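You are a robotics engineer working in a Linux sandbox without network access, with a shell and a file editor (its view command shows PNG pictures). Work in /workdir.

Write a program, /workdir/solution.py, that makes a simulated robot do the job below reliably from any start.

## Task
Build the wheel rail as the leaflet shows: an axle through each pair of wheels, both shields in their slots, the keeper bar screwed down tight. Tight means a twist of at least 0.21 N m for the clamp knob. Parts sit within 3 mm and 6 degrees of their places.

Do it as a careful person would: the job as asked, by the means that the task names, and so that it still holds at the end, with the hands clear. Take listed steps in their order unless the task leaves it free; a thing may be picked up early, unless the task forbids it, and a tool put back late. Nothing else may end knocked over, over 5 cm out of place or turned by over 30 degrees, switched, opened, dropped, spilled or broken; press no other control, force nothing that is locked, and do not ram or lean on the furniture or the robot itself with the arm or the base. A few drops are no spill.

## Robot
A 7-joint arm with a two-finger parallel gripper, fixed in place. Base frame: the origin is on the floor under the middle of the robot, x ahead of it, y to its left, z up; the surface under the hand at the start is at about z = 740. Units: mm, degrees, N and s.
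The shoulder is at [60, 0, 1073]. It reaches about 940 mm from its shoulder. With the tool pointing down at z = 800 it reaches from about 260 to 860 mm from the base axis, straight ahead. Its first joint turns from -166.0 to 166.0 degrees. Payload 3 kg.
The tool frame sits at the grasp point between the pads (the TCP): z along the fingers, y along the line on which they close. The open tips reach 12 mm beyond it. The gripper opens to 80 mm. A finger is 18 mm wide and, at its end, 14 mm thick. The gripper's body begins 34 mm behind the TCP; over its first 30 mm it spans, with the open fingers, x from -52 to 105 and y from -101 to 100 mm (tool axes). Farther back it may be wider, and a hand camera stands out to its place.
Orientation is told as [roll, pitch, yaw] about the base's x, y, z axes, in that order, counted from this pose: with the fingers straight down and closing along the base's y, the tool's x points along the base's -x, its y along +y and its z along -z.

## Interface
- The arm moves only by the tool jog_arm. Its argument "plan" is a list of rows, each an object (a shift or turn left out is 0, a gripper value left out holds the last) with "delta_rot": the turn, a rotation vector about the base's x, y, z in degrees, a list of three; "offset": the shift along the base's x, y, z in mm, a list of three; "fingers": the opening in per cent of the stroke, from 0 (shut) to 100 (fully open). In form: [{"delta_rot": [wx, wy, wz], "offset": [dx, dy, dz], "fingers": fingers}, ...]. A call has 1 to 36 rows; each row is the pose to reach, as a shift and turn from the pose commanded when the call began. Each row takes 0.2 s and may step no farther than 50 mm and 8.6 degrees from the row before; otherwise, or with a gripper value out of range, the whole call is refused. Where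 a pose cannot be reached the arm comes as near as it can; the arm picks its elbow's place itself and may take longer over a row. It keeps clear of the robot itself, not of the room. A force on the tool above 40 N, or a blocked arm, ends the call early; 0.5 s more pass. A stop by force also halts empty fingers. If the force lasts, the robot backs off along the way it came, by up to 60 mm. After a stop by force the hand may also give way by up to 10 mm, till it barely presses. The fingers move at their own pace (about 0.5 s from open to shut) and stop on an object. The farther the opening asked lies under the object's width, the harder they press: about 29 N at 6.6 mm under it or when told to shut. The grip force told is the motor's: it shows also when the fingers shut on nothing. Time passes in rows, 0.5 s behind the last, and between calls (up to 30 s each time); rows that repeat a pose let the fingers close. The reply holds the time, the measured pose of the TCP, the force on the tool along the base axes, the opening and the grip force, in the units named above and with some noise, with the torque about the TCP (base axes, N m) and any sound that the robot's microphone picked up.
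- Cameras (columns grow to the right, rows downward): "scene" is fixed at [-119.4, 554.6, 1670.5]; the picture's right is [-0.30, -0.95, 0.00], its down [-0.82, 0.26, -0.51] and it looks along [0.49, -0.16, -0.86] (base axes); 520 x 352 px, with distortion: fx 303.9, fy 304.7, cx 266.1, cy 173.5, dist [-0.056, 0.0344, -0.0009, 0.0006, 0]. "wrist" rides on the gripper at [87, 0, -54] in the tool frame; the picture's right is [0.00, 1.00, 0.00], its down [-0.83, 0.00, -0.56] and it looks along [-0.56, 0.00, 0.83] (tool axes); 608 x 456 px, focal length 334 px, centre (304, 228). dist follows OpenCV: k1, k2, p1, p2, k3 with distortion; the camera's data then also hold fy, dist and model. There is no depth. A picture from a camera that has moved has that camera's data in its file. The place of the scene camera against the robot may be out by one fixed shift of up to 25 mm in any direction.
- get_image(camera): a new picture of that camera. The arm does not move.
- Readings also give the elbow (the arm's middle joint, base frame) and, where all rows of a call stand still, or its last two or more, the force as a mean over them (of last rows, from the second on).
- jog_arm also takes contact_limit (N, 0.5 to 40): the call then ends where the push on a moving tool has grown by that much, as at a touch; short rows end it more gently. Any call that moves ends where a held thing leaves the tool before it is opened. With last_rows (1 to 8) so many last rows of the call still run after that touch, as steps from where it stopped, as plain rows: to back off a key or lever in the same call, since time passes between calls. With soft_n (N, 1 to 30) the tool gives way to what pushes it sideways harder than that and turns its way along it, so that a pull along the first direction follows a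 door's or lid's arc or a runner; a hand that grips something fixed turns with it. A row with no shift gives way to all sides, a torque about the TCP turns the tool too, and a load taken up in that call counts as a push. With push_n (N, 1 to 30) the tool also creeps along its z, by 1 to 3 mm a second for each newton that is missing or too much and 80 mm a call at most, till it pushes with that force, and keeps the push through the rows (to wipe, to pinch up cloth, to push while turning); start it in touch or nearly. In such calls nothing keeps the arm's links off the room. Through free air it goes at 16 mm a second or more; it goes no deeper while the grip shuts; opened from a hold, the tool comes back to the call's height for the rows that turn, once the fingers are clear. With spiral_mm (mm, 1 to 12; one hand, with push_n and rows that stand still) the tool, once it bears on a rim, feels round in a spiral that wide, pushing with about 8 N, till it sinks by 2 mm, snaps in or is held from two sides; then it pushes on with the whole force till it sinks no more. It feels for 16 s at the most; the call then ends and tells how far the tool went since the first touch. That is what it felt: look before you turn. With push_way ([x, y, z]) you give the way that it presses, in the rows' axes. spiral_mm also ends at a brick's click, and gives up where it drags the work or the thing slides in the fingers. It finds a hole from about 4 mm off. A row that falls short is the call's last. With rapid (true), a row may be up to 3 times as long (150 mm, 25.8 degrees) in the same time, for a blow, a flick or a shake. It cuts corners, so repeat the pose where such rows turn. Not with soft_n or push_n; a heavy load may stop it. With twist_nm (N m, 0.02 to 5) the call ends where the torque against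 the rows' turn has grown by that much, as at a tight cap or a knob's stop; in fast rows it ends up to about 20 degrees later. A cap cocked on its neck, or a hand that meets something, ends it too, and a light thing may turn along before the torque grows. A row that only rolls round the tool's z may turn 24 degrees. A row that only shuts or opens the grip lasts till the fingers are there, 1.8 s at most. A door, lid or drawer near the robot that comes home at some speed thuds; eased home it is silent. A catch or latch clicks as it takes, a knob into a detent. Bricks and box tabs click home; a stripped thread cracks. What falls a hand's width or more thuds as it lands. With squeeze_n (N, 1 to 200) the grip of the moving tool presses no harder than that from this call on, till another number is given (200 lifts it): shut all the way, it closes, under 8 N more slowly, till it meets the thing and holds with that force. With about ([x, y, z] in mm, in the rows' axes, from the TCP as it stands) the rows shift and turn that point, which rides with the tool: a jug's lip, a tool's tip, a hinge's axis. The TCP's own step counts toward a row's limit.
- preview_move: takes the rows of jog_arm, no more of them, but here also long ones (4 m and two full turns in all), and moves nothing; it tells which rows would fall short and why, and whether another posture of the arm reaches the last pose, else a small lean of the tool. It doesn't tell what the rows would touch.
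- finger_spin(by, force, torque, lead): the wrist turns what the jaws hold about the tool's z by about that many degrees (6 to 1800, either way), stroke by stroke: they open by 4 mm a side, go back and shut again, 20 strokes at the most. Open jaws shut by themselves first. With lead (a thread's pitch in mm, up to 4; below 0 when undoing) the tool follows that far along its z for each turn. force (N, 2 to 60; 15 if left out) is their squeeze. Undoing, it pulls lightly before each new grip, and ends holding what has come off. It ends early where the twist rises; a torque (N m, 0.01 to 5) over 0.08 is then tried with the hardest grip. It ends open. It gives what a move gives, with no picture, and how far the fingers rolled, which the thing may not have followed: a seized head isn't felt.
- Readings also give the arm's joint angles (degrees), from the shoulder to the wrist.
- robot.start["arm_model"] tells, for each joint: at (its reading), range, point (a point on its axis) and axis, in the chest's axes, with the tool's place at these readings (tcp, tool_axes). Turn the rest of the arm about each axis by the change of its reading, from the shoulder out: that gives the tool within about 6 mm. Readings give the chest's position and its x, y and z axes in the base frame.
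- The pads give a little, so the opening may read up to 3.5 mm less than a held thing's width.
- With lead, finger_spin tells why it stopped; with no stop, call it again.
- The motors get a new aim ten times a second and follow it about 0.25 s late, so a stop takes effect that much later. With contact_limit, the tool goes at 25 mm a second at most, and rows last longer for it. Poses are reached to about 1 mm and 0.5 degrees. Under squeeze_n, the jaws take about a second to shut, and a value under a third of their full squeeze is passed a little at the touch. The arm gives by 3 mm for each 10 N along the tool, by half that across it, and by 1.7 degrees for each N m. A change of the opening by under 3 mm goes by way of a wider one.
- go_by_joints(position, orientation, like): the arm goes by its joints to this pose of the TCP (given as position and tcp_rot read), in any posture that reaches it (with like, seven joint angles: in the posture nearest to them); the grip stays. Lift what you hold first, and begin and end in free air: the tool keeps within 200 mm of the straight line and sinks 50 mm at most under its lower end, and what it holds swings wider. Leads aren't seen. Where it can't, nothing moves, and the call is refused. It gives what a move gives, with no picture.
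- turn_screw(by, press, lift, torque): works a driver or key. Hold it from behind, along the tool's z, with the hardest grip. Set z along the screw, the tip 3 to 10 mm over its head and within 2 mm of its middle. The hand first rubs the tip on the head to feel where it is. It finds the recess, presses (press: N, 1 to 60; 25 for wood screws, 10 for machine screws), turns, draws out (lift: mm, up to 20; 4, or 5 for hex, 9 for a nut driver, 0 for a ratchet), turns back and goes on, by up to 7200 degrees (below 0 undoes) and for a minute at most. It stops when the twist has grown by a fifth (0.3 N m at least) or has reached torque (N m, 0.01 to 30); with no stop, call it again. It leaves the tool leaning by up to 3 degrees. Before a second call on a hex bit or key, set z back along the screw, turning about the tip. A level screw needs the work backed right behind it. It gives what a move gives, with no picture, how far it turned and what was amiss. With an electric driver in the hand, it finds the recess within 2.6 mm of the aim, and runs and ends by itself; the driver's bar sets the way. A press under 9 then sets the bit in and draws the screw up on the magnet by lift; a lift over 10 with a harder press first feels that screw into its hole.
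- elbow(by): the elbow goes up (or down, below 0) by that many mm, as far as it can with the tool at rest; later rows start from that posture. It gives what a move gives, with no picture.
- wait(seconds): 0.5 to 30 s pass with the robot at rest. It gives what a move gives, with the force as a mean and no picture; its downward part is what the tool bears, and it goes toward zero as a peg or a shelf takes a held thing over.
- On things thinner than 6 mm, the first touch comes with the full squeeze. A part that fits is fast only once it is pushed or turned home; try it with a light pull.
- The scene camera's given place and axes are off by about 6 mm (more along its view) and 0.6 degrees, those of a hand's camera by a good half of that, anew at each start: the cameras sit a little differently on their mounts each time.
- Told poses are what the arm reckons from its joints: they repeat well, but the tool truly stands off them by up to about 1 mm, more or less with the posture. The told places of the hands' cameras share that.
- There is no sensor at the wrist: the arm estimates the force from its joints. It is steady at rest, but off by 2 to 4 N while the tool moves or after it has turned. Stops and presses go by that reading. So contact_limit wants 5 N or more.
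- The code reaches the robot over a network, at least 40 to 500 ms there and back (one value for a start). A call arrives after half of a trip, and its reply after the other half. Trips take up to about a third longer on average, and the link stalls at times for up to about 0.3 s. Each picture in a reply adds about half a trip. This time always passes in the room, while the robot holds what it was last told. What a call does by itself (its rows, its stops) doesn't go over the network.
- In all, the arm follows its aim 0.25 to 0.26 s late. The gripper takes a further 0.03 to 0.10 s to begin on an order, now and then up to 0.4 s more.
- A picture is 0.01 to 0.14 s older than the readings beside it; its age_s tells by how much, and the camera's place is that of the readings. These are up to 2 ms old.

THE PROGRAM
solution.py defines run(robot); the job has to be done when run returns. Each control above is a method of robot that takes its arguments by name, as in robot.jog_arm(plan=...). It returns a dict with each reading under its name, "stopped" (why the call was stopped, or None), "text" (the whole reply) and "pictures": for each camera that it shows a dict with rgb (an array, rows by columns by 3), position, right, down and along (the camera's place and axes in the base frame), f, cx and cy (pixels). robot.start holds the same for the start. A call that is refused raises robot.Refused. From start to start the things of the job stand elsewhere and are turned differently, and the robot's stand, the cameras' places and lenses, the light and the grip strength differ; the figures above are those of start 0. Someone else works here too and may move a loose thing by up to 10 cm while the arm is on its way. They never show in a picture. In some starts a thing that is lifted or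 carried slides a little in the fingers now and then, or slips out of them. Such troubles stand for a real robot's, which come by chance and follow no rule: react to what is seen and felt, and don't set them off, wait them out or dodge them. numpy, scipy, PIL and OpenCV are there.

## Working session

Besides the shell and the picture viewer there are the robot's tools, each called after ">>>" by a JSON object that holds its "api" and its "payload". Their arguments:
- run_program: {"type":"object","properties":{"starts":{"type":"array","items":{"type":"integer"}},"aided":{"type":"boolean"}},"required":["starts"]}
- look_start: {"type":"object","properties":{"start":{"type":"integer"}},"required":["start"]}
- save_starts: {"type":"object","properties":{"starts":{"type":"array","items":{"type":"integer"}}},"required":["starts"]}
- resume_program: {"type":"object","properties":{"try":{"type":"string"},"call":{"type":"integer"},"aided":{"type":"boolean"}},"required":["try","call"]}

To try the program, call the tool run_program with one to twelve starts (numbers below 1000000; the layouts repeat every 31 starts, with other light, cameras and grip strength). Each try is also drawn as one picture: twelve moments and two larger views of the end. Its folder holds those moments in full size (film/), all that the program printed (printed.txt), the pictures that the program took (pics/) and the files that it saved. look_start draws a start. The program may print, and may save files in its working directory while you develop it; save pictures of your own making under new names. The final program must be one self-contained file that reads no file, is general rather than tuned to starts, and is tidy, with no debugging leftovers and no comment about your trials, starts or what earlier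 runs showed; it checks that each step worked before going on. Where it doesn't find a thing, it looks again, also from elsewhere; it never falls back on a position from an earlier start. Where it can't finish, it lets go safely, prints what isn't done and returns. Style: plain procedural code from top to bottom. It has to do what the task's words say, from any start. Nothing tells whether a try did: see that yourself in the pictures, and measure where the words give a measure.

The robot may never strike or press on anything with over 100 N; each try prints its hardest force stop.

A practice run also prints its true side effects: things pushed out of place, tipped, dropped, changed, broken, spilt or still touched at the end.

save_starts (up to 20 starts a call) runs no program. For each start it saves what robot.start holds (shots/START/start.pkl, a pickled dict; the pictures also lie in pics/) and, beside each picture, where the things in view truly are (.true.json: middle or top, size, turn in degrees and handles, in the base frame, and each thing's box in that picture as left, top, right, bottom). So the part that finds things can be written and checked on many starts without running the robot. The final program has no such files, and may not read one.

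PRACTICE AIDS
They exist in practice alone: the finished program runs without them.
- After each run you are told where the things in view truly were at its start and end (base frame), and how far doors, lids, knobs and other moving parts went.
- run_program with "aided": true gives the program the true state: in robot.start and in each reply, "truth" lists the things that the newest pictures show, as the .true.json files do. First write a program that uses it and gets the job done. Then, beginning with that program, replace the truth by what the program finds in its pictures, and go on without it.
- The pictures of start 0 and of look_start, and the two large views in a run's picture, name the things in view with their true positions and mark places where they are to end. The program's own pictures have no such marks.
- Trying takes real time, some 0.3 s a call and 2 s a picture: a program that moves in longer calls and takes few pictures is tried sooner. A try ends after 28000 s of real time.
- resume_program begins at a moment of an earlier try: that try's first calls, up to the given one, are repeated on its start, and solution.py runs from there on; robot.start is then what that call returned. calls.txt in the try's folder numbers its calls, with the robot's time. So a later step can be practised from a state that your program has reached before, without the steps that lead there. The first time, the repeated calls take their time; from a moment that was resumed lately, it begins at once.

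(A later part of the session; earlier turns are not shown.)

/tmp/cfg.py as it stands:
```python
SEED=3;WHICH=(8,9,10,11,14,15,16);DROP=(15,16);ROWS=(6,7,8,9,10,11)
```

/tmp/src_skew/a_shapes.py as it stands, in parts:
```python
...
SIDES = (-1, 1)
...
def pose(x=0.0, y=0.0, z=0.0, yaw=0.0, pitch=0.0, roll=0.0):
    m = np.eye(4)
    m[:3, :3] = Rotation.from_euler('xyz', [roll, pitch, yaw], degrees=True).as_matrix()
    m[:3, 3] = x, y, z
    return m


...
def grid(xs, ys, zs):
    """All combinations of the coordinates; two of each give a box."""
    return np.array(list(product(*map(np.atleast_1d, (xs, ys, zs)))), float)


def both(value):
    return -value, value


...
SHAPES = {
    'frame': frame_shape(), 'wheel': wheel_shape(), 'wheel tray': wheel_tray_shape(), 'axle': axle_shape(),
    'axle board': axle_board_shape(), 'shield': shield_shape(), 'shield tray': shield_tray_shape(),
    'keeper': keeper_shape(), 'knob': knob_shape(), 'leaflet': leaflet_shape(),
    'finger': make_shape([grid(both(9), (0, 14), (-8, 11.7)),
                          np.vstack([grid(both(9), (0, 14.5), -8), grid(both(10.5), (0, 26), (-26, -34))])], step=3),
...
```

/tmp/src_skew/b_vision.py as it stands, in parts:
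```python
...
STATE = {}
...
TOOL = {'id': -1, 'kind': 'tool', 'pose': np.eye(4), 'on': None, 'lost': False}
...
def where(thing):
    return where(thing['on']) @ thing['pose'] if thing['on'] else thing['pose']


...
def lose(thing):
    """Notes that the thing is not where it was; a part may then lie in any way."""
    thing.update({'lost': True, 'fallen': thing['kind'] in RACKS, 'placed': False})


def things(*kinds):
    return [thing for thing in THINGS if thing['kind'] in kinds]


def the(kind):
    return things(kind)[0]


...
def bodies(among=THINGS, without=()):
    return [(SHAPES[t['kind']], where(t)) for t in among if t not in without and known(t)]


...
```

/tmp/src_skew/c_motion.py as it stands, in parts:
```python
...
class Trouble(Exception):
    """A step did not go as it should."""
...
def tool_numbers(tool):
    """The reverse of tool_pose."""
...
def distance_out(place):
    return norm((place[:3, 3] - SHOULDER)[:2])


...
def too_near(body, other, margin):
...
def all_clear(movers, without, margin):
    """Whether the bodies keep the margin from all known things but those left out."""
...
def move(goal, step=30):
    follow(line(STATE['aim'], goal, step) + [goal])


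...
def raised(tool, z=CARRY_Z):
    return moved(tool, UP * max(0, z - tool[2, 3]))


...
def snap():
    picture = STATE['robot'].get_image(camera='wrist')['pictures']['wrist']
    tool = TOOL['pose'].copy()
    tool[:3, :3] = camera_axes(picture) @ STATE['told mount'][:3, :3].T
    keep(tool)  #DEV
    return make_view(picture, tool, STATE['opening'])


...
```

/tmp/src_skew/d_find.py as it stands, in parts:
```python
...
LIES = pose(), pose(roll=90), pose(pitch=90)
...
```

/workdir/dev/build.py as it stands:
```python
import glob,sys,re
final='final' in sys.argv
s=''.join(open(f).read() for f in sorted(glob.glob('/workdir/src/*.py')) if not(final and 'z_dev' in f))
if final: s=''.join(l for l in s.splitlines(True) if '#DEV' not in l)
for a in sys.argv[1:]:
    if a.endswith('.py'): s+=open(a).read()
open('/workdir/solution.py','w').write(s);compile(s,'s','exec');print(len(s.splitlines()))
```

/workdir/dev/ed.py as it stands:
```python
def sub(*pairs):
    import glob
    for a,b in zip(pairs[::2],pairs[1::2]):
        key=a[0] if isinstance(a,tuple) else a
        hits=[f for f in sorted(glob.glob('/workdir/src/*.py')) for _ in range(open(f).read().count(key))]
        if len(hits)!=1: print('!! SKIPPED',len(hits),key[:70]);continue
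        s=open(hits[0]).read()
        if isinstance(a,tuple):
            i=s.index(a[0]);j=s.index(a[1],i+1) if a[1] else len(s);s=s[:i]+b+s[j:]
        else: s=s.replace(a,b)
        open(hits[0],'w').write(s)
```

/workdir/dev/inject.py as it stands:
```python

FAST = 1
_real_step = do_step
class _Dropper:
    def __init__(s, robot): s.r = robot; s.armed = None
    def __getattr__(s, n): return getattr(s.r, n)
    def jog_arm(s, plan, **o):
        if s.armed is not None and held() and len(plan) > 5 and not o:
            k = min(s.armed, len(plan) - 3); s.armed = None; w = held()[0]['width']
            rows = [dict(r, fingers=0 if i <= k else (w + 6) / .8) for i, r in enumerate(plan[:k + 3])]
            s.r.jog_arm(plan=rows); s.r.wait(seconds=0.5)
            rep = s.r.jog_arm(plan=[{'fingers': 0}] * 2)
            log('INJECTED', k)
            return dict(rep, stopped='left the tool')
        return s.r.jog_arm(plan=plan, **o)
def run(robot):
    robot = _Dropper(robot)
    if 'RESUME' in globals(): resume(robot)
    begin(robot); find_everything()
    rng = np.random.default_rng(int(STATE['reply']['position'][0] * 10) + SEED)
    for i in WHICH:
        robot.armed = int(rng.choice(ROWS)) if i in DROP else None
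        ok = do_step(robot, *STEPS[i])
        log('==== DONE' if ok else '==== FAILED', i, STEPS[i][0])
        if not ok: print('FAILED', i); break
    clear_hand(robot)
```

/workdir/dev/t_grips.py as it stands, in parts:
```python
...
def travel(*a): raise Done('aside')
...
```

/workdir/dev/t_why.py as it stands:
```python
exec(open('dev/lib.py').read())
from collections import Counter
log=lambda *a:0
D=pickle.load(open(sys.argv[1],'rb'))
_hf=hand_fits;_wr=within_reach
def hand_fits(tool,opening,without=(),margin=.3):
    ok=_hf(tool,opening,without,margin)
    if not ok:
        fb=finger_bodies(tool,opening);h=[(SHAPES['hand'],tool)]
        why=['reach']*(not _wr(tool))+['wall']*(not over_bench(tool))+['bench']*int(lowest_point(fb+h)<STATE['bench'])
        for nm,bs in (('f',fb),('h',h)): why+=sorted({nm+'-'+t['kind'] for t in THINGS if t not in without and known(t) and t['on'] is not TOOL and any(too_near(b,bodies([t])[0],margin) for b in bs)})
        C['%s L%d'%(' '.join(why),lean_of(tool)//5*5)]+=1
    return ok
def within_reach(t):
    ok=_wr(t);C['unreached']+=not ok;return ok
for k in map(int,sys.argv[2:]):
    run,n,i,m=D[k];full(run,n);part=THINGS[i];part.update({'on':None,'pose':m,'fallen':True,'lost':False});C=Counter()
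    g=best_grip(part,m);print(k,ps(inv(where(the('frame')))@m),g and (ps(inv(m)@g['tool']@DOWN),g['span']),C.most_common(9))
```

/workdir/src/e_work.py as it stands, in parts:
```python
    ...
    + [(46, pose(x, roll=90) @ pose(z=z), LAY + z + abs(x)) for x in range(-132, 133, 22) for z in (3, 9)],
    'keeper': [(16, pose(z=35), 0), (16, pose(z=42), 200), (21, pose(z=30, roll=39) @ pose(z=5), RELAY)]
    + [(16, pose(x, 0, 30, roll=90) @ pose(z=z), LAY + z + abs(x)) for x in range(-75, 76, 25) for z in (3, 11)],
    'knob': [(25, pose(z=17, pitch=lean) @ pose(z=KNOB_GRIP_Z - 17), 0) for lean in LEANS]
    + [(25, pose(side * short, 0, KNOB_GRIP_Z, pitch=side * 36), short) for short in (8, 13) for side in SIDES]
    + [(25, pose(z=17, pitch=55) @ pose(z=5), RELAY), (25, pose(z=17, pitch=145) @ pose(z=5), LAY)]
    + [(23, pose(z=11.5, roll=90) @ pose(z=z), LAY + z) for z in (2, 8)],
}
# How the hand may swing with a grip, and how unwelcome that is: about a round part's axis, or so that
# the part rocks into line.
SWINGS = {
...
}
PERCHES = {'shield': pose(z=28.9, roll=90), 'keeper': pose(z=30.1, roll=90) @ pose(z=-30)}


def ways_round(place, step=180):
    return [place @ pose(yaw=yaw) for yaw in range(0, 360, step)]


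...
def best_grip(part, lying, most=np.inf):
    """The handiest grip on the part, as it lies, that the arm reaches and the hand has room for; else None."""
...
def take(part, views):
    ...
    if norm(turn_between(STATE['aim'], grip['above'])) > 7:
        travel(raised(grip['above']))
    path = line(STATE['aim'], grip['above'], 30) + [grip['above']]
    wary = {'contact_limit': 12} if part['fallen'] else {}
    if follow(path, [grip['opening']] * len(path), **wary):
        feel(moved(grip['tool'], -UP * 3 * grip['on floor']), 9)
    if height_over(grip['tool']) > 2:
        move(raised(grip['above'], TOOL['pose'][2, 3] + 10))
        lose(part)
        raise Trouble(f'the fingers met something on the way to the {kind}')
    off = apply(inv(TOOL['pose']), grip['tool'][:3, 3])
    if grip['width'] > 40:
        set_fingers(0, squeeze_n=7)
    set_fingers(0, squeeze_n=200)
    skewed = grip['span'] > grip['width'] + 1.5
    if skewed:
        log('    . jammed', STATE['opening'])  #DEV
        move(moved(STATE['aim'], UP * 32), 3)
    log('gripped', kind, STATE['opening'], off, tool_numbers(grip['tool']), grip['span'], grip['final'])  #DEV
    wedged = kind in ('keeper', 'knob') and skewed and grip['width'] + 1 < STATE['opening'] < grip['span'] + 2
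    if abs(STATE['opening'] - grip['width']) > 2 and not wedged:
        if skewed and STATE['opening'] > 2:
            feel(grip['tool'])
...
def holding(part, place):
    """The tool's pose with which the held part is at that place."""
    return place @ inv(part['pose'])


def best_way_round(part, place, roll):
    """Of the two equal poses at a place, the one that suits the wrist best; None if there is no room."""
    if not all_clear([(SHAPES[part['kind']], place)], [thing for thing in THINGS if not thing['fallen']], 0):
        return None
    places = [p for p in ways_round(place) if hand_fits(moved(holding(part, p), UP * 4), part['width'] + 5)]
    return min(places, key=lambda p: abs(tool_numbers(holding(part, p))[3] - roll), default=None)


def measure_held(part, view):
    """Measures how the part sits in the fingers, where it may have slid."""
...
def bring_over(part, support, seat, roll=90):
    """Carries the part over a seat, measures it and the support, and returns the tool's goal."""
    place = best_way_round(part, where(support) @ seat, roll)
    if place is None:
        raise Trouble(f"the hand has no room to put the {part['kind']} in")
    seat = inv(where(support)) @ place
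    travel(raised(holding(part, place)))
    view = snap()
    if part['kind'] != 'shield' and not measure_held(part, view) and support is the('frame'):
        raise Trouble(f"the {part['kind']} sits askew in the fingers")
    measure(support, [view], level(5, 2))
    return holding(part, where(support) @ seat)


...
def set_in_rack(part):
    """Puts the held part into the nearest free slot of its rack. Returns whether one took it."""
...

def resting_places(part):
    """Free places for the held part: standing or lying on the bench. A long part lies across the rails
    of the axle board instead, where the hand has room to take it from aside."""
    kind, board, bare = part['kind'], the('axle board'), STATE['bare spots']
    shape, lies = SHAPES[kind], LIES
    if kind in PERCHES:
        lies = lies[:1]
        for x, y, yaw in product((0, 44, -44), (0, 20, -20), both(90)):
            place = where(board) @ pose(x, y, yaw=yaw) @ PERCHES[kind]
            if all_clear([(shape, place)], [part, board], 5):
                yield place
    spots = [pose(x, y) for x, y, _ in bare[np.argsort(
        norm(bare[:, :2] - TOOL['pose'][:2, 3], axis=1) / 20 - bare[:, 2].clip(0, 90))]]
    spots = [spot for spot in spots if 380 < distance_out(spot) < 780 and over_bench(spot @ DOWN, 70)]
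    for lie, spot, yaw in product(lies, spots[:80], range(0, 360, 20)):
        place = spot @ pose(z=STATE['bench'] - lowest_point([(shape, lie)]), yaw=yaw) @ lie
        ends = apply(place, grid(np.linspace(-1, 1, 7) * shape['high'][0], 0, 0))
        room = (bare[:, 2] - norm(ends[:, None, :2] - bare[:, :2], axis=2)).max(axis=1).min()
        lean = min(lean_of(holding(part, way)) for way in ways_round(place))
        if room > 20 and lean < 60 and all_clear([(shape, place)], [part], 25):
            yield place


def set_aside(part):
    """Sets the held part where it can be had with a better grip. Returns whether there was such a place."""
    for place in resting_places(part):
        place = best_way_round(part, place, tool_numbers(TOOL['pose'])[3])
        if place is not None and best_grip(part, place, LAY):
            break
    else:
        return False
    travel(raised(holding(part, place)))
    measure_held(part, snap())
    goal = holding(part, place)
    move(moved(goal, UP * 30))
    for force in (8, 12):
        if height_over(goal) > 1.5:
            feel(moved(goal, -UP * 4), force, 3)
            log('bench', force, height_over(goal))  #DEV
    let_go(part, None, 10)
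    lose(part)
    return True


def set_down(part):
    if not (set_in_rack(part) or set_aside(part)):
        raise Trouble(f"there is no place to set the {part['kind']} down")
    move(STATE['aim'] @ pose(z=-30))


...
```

```bash
cd /workdir && cat > /tmp/e.py <<'E'
exec(open('dev/ed.py').read())
sub(("    'keeper': [(16, pose(z=35), 0)","    'knob': [(25, pose(z=17, pitch=lean)"),
"""    'keeper': [(16, pose(z=35), 0), (16, pose(z=42), 200)]
    + [(21, pose(z=30, roll=roll) @ pose(z=5), RELAY) for roll in both(39)]
    + [(16, pose(x, 0, 30, roll=roll) @ pose(z=z), LAY + z + abs(x))
       for x, z, roll in grid(range(-75, 76, 25), (3, 11), both(90))],
""",
("    + [(25, pose(z=17, pitch=55)","}\n# How the hand"),
"""    + [(25, pose(z=17, pitch=side * pitch) @ pose(z=5), dislike)
       for pitch, dislike in ((55, RELAY), (145, LAY)) for side in SIDES]
    + [(23, pose(z=11.5, roll=roll) @ pose(z=z), LAY + z) for z in (2, 8) for roll in both(90)],
"""))
E
sed -i 's/^"""))$/""")/' /tmp/e.py; python /tmp/e.py
export OMP_NUM_THREADS=1; ( (timeout 300 python dev/t_grips.py /tmp/keepers.pkl; python dev/mk_parts.py knob 50; timeout 200 python dev/t_grips.py /tmp/knobs.pkl) > /tmp/p1 & (python dev/mk_parts.py shield 40; timeout 500 python dev/t_grips.py /tmp/shields.pkl) >/tmp/p2; wait); cat /tmp/p1 /tmp/p2 | tr -s ' '
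```

```text
pers 0 NONE rack [ -4 143 38 -180 0 5] frame [ 3 -96 38 -180 0 9] r461 5s 
pers 1 relay NOPLACE rack [ 12 163 69 -96 0 0] frame [ 17 -75 69 -96 0 3] r481 0s 
pers 2 drag rack [ 9 139 16 -101 0 0] frame [ 4 -107 16 -101 0 3] r568 4s [ 14. -14.]
pers 3 NONE rack [ 5 175 38 -180 0 1] frame [ 25 -83 38 -180 0 3] r555 8s 
pers 4 push rack [ -1 96 17 -104 0 -7] frame [ 9 -143 17 -104 0 -3] r414 9s [20. -2.]
pers 9 drag rack [ 30 117 11 -96 0 3] frame [ -22 -101 11 -96 0 0] r520 10s [-17. -11.]
pers 10 drag rack [ 31 169 35 -92 7 0] frame [-22 -98 35 -92 7 -4] r587 7s [-14. -14.]
pers 12 push rack [ -14 75 17 -104 0 -3] frame [ -33 -127 17 -104 0 -10] r483 4s [20. -1.]
pers 13 push rack [ -13 80 17 -104 0 -2] frame [ -31 -122 17 -104 0 -9] r487 3s [20. -1.]
pers 15 NONE rack [ -9 104 38 -180 0 1] frame [ 16 -79 38 180 0 3] r540 3s 
pers 16 push rack [ 5 173 36 -15 -1 -1] frame [-46 -52 36 -15 -1 -6] r622 2s [-20. 0.]
pers 18 relay NOPLACE rack [ 41 150 67 -92 0 -1] frame [-12 -77 67 -92 0 -5] r597 0s 
pers 22 relay NOPLACE rack [ 2 65 17 -105 0 0] frame [ 14 -173 17 -105 0 4] r384 2s 
pers 23 push rack [ 6 87 16 -102 0 -9] frame [ -47 -130 16 -102 0 -12] r489 8s [20. 2.]
pers 24 push rack [ 19 106 11 -96 0 2] frame [ -34 -110 11 -96 0 0] r509 3s [20. 1.]
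pers 26 relay NOPLACE rack [ 23 147 11 96 0 8] frame [-30 -79 11 96 0 4] r595 1s 
pers 27 push rack [ 17 115 11 -96 0 3] frame [ -38 -110 11 -96 0 -2] r564 3s [20. 1.]
pers 29 NONE rack [ 12 177 38 180 0 -3] frame [ 32 -80 38 180 0 0] r556 9s 
{'NONE': 4, 'relay NOPLACE': 4, 'drag': 3, 'push': 7, 'relay aside': 12} [0.42 2.17 2.7 ]
50 16.238154888153076
nobs 4 relay NOPLACE rack [175 -7 28 180 0 -80] frame [ 173 -226 28 -180 0 -74] r375 2s 
nobs 5 push rack [ -9 274 81 179 1 -137] frame [ 21 48 81 179 1 -154] r681 4s [-20. 1.]
nobs 8 relay NOPLACE rack [ 78 102 23 -180 0 -32] frame [ 72 -144 23 180 0 -36] r483 2s 
nobs 16 relay NOPLACE rack [ 346 41 31 180 0 -109] frame [ 311 -268 31 180 0 -118] r595 1s 
nobs 18 drag rack [-24 222 79 144 -44 -54] frame [ 0 27 79 144 -44 -45] r556 3s [ 7. 44.]
nobs 21 relay NOPLACE rack [208 282 25 152 40 -27] frame [214 21 25 152 40 -39] r725 2s 
nobs 26 drag rack [141 226 25 90 0 -96] frame [166 -26 25 90 0 -91] r677 2s [19. -7.]
nobs 33 push rack [ 303 262 21 90 0 -124] frame [ 259 14 21 90 0 -128] r748 1s [18. 9.]
nobs 35 drag rack [ 90 231 67 105 0 -16] frame [111 54 67 105 0 -7] r559 2s [ 43. -12.]
nobs 46 relay NOPLACE rack [204 150 23 180 0 -82] frame [209 -76 23 180 0 -78] r510 2s 
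{'relay rack': 19, 'relay aside': 15, 'relay NOPLACE': 5, 'push': 2, 'final': 6, 'drag': 3} [0.05 0.35 1. ]
40 29.727792263031006
elds 0 drag rack [ -6 112 2 -90 0 0] frame [ 2 -127 2 -90 0 3] r430 34s [-39. 23.]
elds 1 push rack [ 43 117 2 90 0 4] frame [ -12 -110 2 90 0 0] r564 10s [80. 6.]
elds 2 push rack [-14 96 5 83 0 -1] frame [ 19 -113 5 83 0 8] r525 3s [-80. 2.]
elds 3 drag rack [ 0 30 23 84 0 0] frame [ -30 -218 23 84 0 -18] r349 6s [45. 0.]
elds 4 push rack [ 6 127 24 -78 7 3] frame [ -7 -78 24 -78 7 -3] r524 4s [45. 3.]
elds 7 push rack [ -8 135 2 -90 0 11] frame [-23 -89 2 -90 0 1] r579 14s [-113. -22.]
elds 8 later push rack [-22 109 5 89 -1 -2] frame [ 13 -156 5 89 -1 2] r543 9s [80. -3.]
elds 10 drag rack [ -2 165 9 -74 0 1] frame [ 12 -78 9 -74 0 -2] r541 15s [ 23. -39.]
elds 11 push rack [-18 83 22 26 0 0] frame [ 10 -105 22 26 0 -1] r526 2s [20. 0.]
elds 12 push rack [-17 174 2 90 0 -2] frame [ 13 -91 2 90 0 2] r608 3s [-115. 4.]
elds 13 drag rack [ 26 169 11 -66 0 -6] frame [ 19 -76 11 -66 0 -2] r598 6s [80. -8.]
elds 14 push rack [-19 104 2 90 0 0] frame [ -24 -142 2 90 0 -19] r425 23s [-32. -32.]
elds 15 drag rack [-21 28 23 90 0 -1] frame [ -13 -215 23 90 0 -4] r407 8s [-20. 1.]
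elds 17 later push rack [-14 121 2 90 0 -3] frame [ -6 -118 2 90 0 0] r439 12s [-45. 3.]
elds 24 push rack [ -5 117 5 86 -1 -10] frame [ 25 -91 5 86 -1 0] r544 3s [-113. 19.]
elds 28 drag rack [-18 112 12 -83 1 -14] frame [ 23 -80 12 -83 1 -5] r447 16s [-78. 19.]
elds 29 relay NOPLACE rack [ -7 33 34 -63 5 -10] frame [ 20 -156 34 -63 5 -11] r475 0s 
elds 30 relay NOPLACE rack [ 2 39 37 -69 -4 7] frame [ 1 -199 37 -69 -4 12] r454 0s 
elds 32 push rack [-33 163 8 -74 0 18] frame [-18 -82 8 -74 0 0] r485 5s [-76. -25.]
elds 33 push rack [ -8 140 2 90 0 0] frame [ 4 -103 2 90 0 -3] r516 13s [45. -0.]
elds 39 push rack [ 9 97 5 83 0 1] frame [ 6 -149 5 83 0 4] r525 10s [-115. -1.]
{'drag': 6, 'push': 11, 'relay aside': 14, 'final': 5, 'later push': 2, 'relay NOPLACE': 2} [0.22 0.59 1.62]
```

```bash
cd /workdir && cat >> dev/t_why.py <<'E'
    if g:
        C=Counter();TOOL['pose']=raised(g['tool']);part.update({'on':TOOL,'pose':inv(g['tool'])@g['place'],'width':g['width'],'fallen':False})
        pl=list(resting_places(part));ok=[p for p in (best_way_round(part,q,0) for q in pl) if p is not None]
        print('   places',len(pl),len(ok),C.most_common(4));C=Counter()
        print('   regrip',sum(bool(best_grip(part,p,LAY)) for p in ok[:20]),C.most_common(4),'board r%d'%distance_out(where(the('axle board'))))
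E
sed -i 's/C.most_common(9))/C.most_common(9) if not g else "")/' dev/t_why.py
(python dev/t_why.py /tmp/keepers.pkl 1 18 22 26; python dev/t_why.py /tmp/shields.pkl 29 30;  python dev/t_why.py /tmp/knobs.pkl 4 8 16 21 46) | tr -s ' '
```

```text
1 [ 17.12 -75.15 68.64 -96.41 0.38 3.39] (array([ 50., -11., 30., -90., 0., 180.]), np.float64(16.39999999999978)) 
 places 18 9 [('unreached', 27), ('reach bench f-axle board L175', 18), ('reach L0', 9)]
 regrip 0 [('unreached', 105), ('h-axle board L30', 2), ('f-axle board h-axle board L35', 2), ('f-axle board h-axle board L30', 2)] board r737
18 [-12. -77.36 66.58 -91.92 -0.18 -5.05] (array([ 75. , -11.17, 29.61, -92. , 0. , -180. ]), np.float64(16.0)) 
 places 3 0 [('unreached', 6), ('reach L0', 3), ('reach bench f-axle board L175', 3)]
 regrip 0 [] board r801
22 [ 14.2 -172.8 17.22 -105.07 -0. 3.65] (array([ 0. , -12.03, 26.15, -109. , -0. , -180. ]), np.float64(19.029921398862868)) 
 places 18 9 [('unreached', 27), ('reach bench f-axle board L175', 18), ('reach L0', 9)]
 regrip 0 [('unreached', 105), ('h-axle board L30', 2), ('f-axle board h-axle board L35', 2), ('f-axle board h-axle board L30', 2)] board r737
26 [-29.73 -78.94 11.34 95.54 0.01 3.95] (array([ -0. , 10.96, 29.52, 82. , 0. , 180. ]), np.float64(18.480981394731295)) 
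 places 3 0 [('unreached', 6), ('reach bench f-axle board L175', 3), ('reach L0', 3)]
 regrip 0 [] board r801
29 [ 20.07 -156.41 34.41 -63.43 5.24 -11.38] (array([-110., -9., 0., -90., 0., 180.]), np.float64(46.00000000000025)) 
 places 12 0 [('unreached', 24), ('reach L0', 11), ('reach bench L175', 6), ('reach bench f-axle board L175', 5)]
 regrip 0 [] board r754
30 [ 1.37 -199.07 37.09 -69.48 -4.45 12.32] (array([66. , -8.99, 0.31, 88. , 0. , 0. ]), np.float64(46.10459613034814)) 
 places 12 1 [('unreached', 23), ('reach L0', 11), ('reach bench f-axle board L175', 10), ('reach bench L175', 2)]
 regrip 0 [('unreached', 8), ('f-axle board L35', 2), ('f-axle board L30', 2), ('f-axle board L25', 2)] board r744
4 [ 173.27 -225.87 28.24 -179.98 0.01 -74.34] (array([ -2.87, 0. , 7.05, 180. , -35. , 180. ]), np.float64(25.975506225207447)) 
 places 1063 0 [('unreached', 1021), ('bench L55', 244), ('reach bench L55', 128), ('reach bench h-wheel tray L125', 126)]
 regrip 0 [] board r566
8 [ 71.98 -143.55 23.15 179.99 0.03 -35.89] (array([ -1.23, 2.64, 3.73, -171.48, -34.7 , 100.12]), np.float64(29.895377114436585)) 
 places 720 0 [('unreached', 777), ('reach bench h-wheel tray L125', 120), ('bench h-wheel tray L55', 100), ('reach bench L55', 83)]
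 regrip 0 [] board r640
16 [ 311.05 -268.1 31.36 179.93 0.21 -118.21] (array([ -1.46, 2.49, 6.99, 180. , -35. , 120. ]), np.float64(25.9755062252074)) 
 places 561 0 [('unreached', 616), ('bench L55', 77), ('bench h-axle board L55', 76), ('reach bench h-axle board L125', 72)]
 regrip 0 [] board r759
21 [214.16 21.15 25.17 152.21 39.78 -39.46] (array([ -6.06, 5.07, 7.99, 180. , -35. , 120. ]), np.float64(25.975506225207628)) 
 places 897 0 [('unreached', 1019), ('reach bench h-axle board L125', 151), ('bench h-axle board L55', 140), ('reach bench L55', 140)]
 regrip 0 [] board r620
46 [209.02 -75.77 23.11 179.92 0.04 -78.28] (array([ 1.43, -2.47, 7.16, 180. , -35. , -60. ]), np.float64(25.975506225207624)) 
 places 1029 0 [('unreached', 896), ('bench L55', 291), ('bench h-axle board L55', 121), ('reach bench h-axle board L55', 92)]
 regrip 0 [] board r737
```

```bash
cd /workdir && cat > /tmp/e.py <<'E'
exec(open('dev/ed.py').read())
sub("((55, RELAY), (145, LAY))","((55, RELAY), (137, LAY))",
("PERCHES = {'shield'","\n\ndef ways_round"),
"""# Where a long part can lie on its side across a rack's ridges, high enough to be taken from aside.
PERCHES = ([('axle board', pose(x, y, yaw=90)) for x in (0, 44, -44) for y in (0, 20, -20)]
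           + [('wheel tray', pose(x, y, yaw=90)) for x in both(44) for y in (0, 20, -20, 42, -42, 62, -62)]
           + [('shield tray', pose(x, y)) for x in (0, 40, -40) for y in both(21)])
ON_ITS_SIDE = {'shield': pose(z=1.9, roll=90), 'keeper': pose(z=7.7, roll=90) @ pose(z=-30)}
""",
("def resting_places(part):","    spots = [pose(x, y) for x, y, _ in bare"),
'''def free_perches(part):
    shape = SHAPES[part['kind']]
    for rack, spot in PERCHES:
        for way, board in product(ways_round(where(the(rack)) @ spot), bodies(things(rack))):
            places = (way @ pose(z=z) @ ON_ITS_SIDE[part['kind']] for z in np.arange(20, 30, 0.5))
            place = next(place for place in places if not too_near((shape, place), board, -0.2))
            if all_clear([(shape, place)], [part, the(rack)], 5):
                yield place


def resting_places(part):
    """Free places for the held part: standing or lying on the bench. A long part lies on a perch instead."""
    shape, lies, bare = SHAPES[part['kind']], LIES, STATE['bare spots']
    if part['kind'] in ON_ITS_SIDE:
        lies = lies[:1]
        yield from free_perches(part)
''')
E
python /tmp/e.py
export OMP_NUM_THREADS=1; ( (timeout 300 python dev/t_grips.py /tmp/keepers.pkl 1 18 22 26; python dev/t_grips.py /tmp/shields.pkl 29 30) > /tmp/p1 & (timeout 500 python dev/t_grips.py /tmp/knobs.pkl) >/tmp/p2; wait); cat /tmp/p1 /tmp/p2 | tr -s ' '
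```

```text
{'relay aside': 4} [0.68 1.74 2. ]
elds 29 relay NOPLACE rack [ -7 33 34 -63 5 -10] frame [ 20 -156 34 -63 5 -11] r475 1s 
elds 30 relay NOPLACE rack [ 2 39 37 -69 -4 7] frame [ 1 -199 37 -69 -4 12] r454 1s 
{'relay NOPLACE': 2} [0.1 0.13 0.14]
nobs 4 relay NOPLACE rack [175 -7 28 180 0 -80] frame [ 173 -226 28 -180 0 -74] r375 2s 
nobs 5 push rack [ -9 274 81 179 1 -137] frame [ 21 48 81 179 1 -154] r681 6s [40. 21.]
nobs 8 later push rack [ 78 102 23 -180 0 -32] frame [ 72 -144 23 180 0 -36] r483 6s [-43. 13.]
nobs 11 relay NOPLACE rack [ 325 118 31 -180 0 -175] frame [ 306 -238 31 -180 0 167] r498 2s 
nobs 16 relay NOPLACE rack [ 346 41 31 180 0 -109] frame [ 311 -268 31 180 0 -118] r595 1s 
nobs 18 drag rack [-24 222 79 144 -44 -54] frame [ 0 27 79 144 -44 -45] r556 3s [ 7. 44.]
nobs 21 relay NOPLACE rack [208 282 25 152 40 -27] frame [214 21 25 152 40 -39] r725 1s 
nobs 26 drag rack [141 226 25 90 0 -96] frame [166 -26 25 90 0 -91] r677 1s [19. -7.]
nobs 30 relay NOPLACE rack [ 421 135 31 -180 0 -89] frame [ 380 -66 31 -180 0 -91] r667 2s 
nobs 33 push rack [ 303 262 21 90 0 -124] frame [ 259 14 21 90 0 -128] r748 1s [18. 9.]
nobs 35 drag rack [ 90 231 67 105 0 -16] frame [111 54 67 105 0 -7] r559 2s [ 43. -12.]
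nobs 37 relay NOPLACE rack [ 210 272 23 -180 0 -112] frame [ 214 11 23 -180 0 -124] r716 1s 
nobs 40 push rack [ 231 151 31 -180 0 -123] frame [ 255 -26 31 -180 0 -122] r636 1s [ 9. -18.]
nobs 46 relay NOPLACE rack [204 150 23 180 0 -82] frame [209 -76 23 180 0 -78] r510 2s 
{'relay rack': 19, 'relay aside': 11, 'relay NOPLACE': 7, 'push': 3, 'later push': 1, 'final': 6, 'drag': 3} [0.04 0.31 0.99]
```

```bash
cd /workdir && cat > /tmp/e.py <<'E'
exec(open('dev/ed.py').read())
sub(("    + [(25, pose(z=17, pitch=side * pitch)","    + [(23, pose(z=11.5"),
"    + [(25, pose(z=17, pitch=55) @ pose(z=5), RELAY), (25, pose(z=17, pitch=145) @ pose(z=5), LAY)]\n")
E
python /tmp/e.py
export OMP_NUM_THREADS=1; ( (python dev/t_why.py /tmp/shields.pkl 29 30) > /tmp/p1 & (timeout 500 python dev/t_grips.py /tmp/knobs.pkl) >/tmp/p2; wait); cat /tmp/p1 /tmp/p2 | tr -s ' '
```

```text
29 [ 20.07 -156.41 34.41 -63.43 5.24 -11.38] (array([-110., -9., 0., -90., 0., 180.]), np.float64(46.00000000000025)) 
 places 46 27 [('unreached', 42), ('reach L0', 12), ('reach bench f-wheel tray L175', 12), ('reach bench L175', 11)]
 regrip 0 [('unreached', 2)] board r754
30 [ 1.37 -199.07 37.09 -69.48 -4.45 12.32] (array([66. , -8.99, 0.31, 88. , 0. , 0. ]), np.float64(46.10459613034814)) 
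 places 50 26 [('unreached', 71), ('reach bench f-wheel tray L175', 26), ('reach L0', 21), ('reach bench f-axle board L175', 10)]
 regrip 0 [('unreached', 135), ('h-keeper L25', 4), ('f-axle board L35', 2), ('f-axle board L30', 2)] board r744
nobs 5 push rack [ -9 274 81 179 1 -137] frame [ 21 48 81 179 1 -154] r681 3s [44. 10.]
nobs 8 later push rack [ 78 102 23 -180 0 -32] frame [ 72 -144 23 180 0 -36] r483 3s [45. -2.]
nobs 18 drag rack [-24 222 79 144 -44 -54] frame [ 0 27 79 144 -44 -45] r556 3s [33. 73.]
nobs 26 drag rack [141 226 25 90 0 -96] frame [166 -26 25 90 0 -91] r677 1s [19. -7.]
nobs 33 push rack [ 303 262 21 90 0 -124] frame [ 259 14 21 90 0 -128] r748 1s [18. 9.]
nobs 35 drag rack [ 90 231 67 105 0 -16] frame [111 54 67 105 0 -7] r559 2s [ 43. -12.]
{'relay rack': 19, 'relay aside': 19, 'push': 2, 'later push': 1, 'final': 6, 'drag': 3} [0.04 0.28 0.87]
```

```bash
cd /workdir && cat > /tmp/e.py <<'E'
exec(open('dev/ed.py').read())
sub(("def set_aside(part):","    travel(raised(holding(part, place)))\n    measure_held(part, snap())"),
'''def better_place(part):
    """A place for the held part where it can be had with a better grip, or else with any."""
    for most in (LAY, np.inf):
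        for place in resting_places(part):
            place = best_way_round(part, place, tool_numbers(TOOL['pose'])[3])
            if place is not None and best_grip(part, place, most):
                return place
    raise Trouble(f"there is no place to set the {part['kind']} down")


def set_aside(part):
    place = better_place(part)
''',
("    lose(part)\n    return True\n\n\ndef set_down","    move(STATE['aim'] @ pose(z=-30))"),
'''    lose(part)


def set_down(part):
    if not set_in_rack(part):
        set_aside(part)
''')
E
python /tmp/e.py; python dev/t_grips.py /tmp/shields.pkl 29 30
echo "SEED=3;WHICH=range(17);DROP=(8,9,10,11,14);ROWS=(3,4,5,6,7,8)" > /tmp/cfg.py; python dev/build.py dev/inject.py /tmp/cfg.py
```

```text
{'relay aside': 2} [0.1  0.13 0.14]
1917
```

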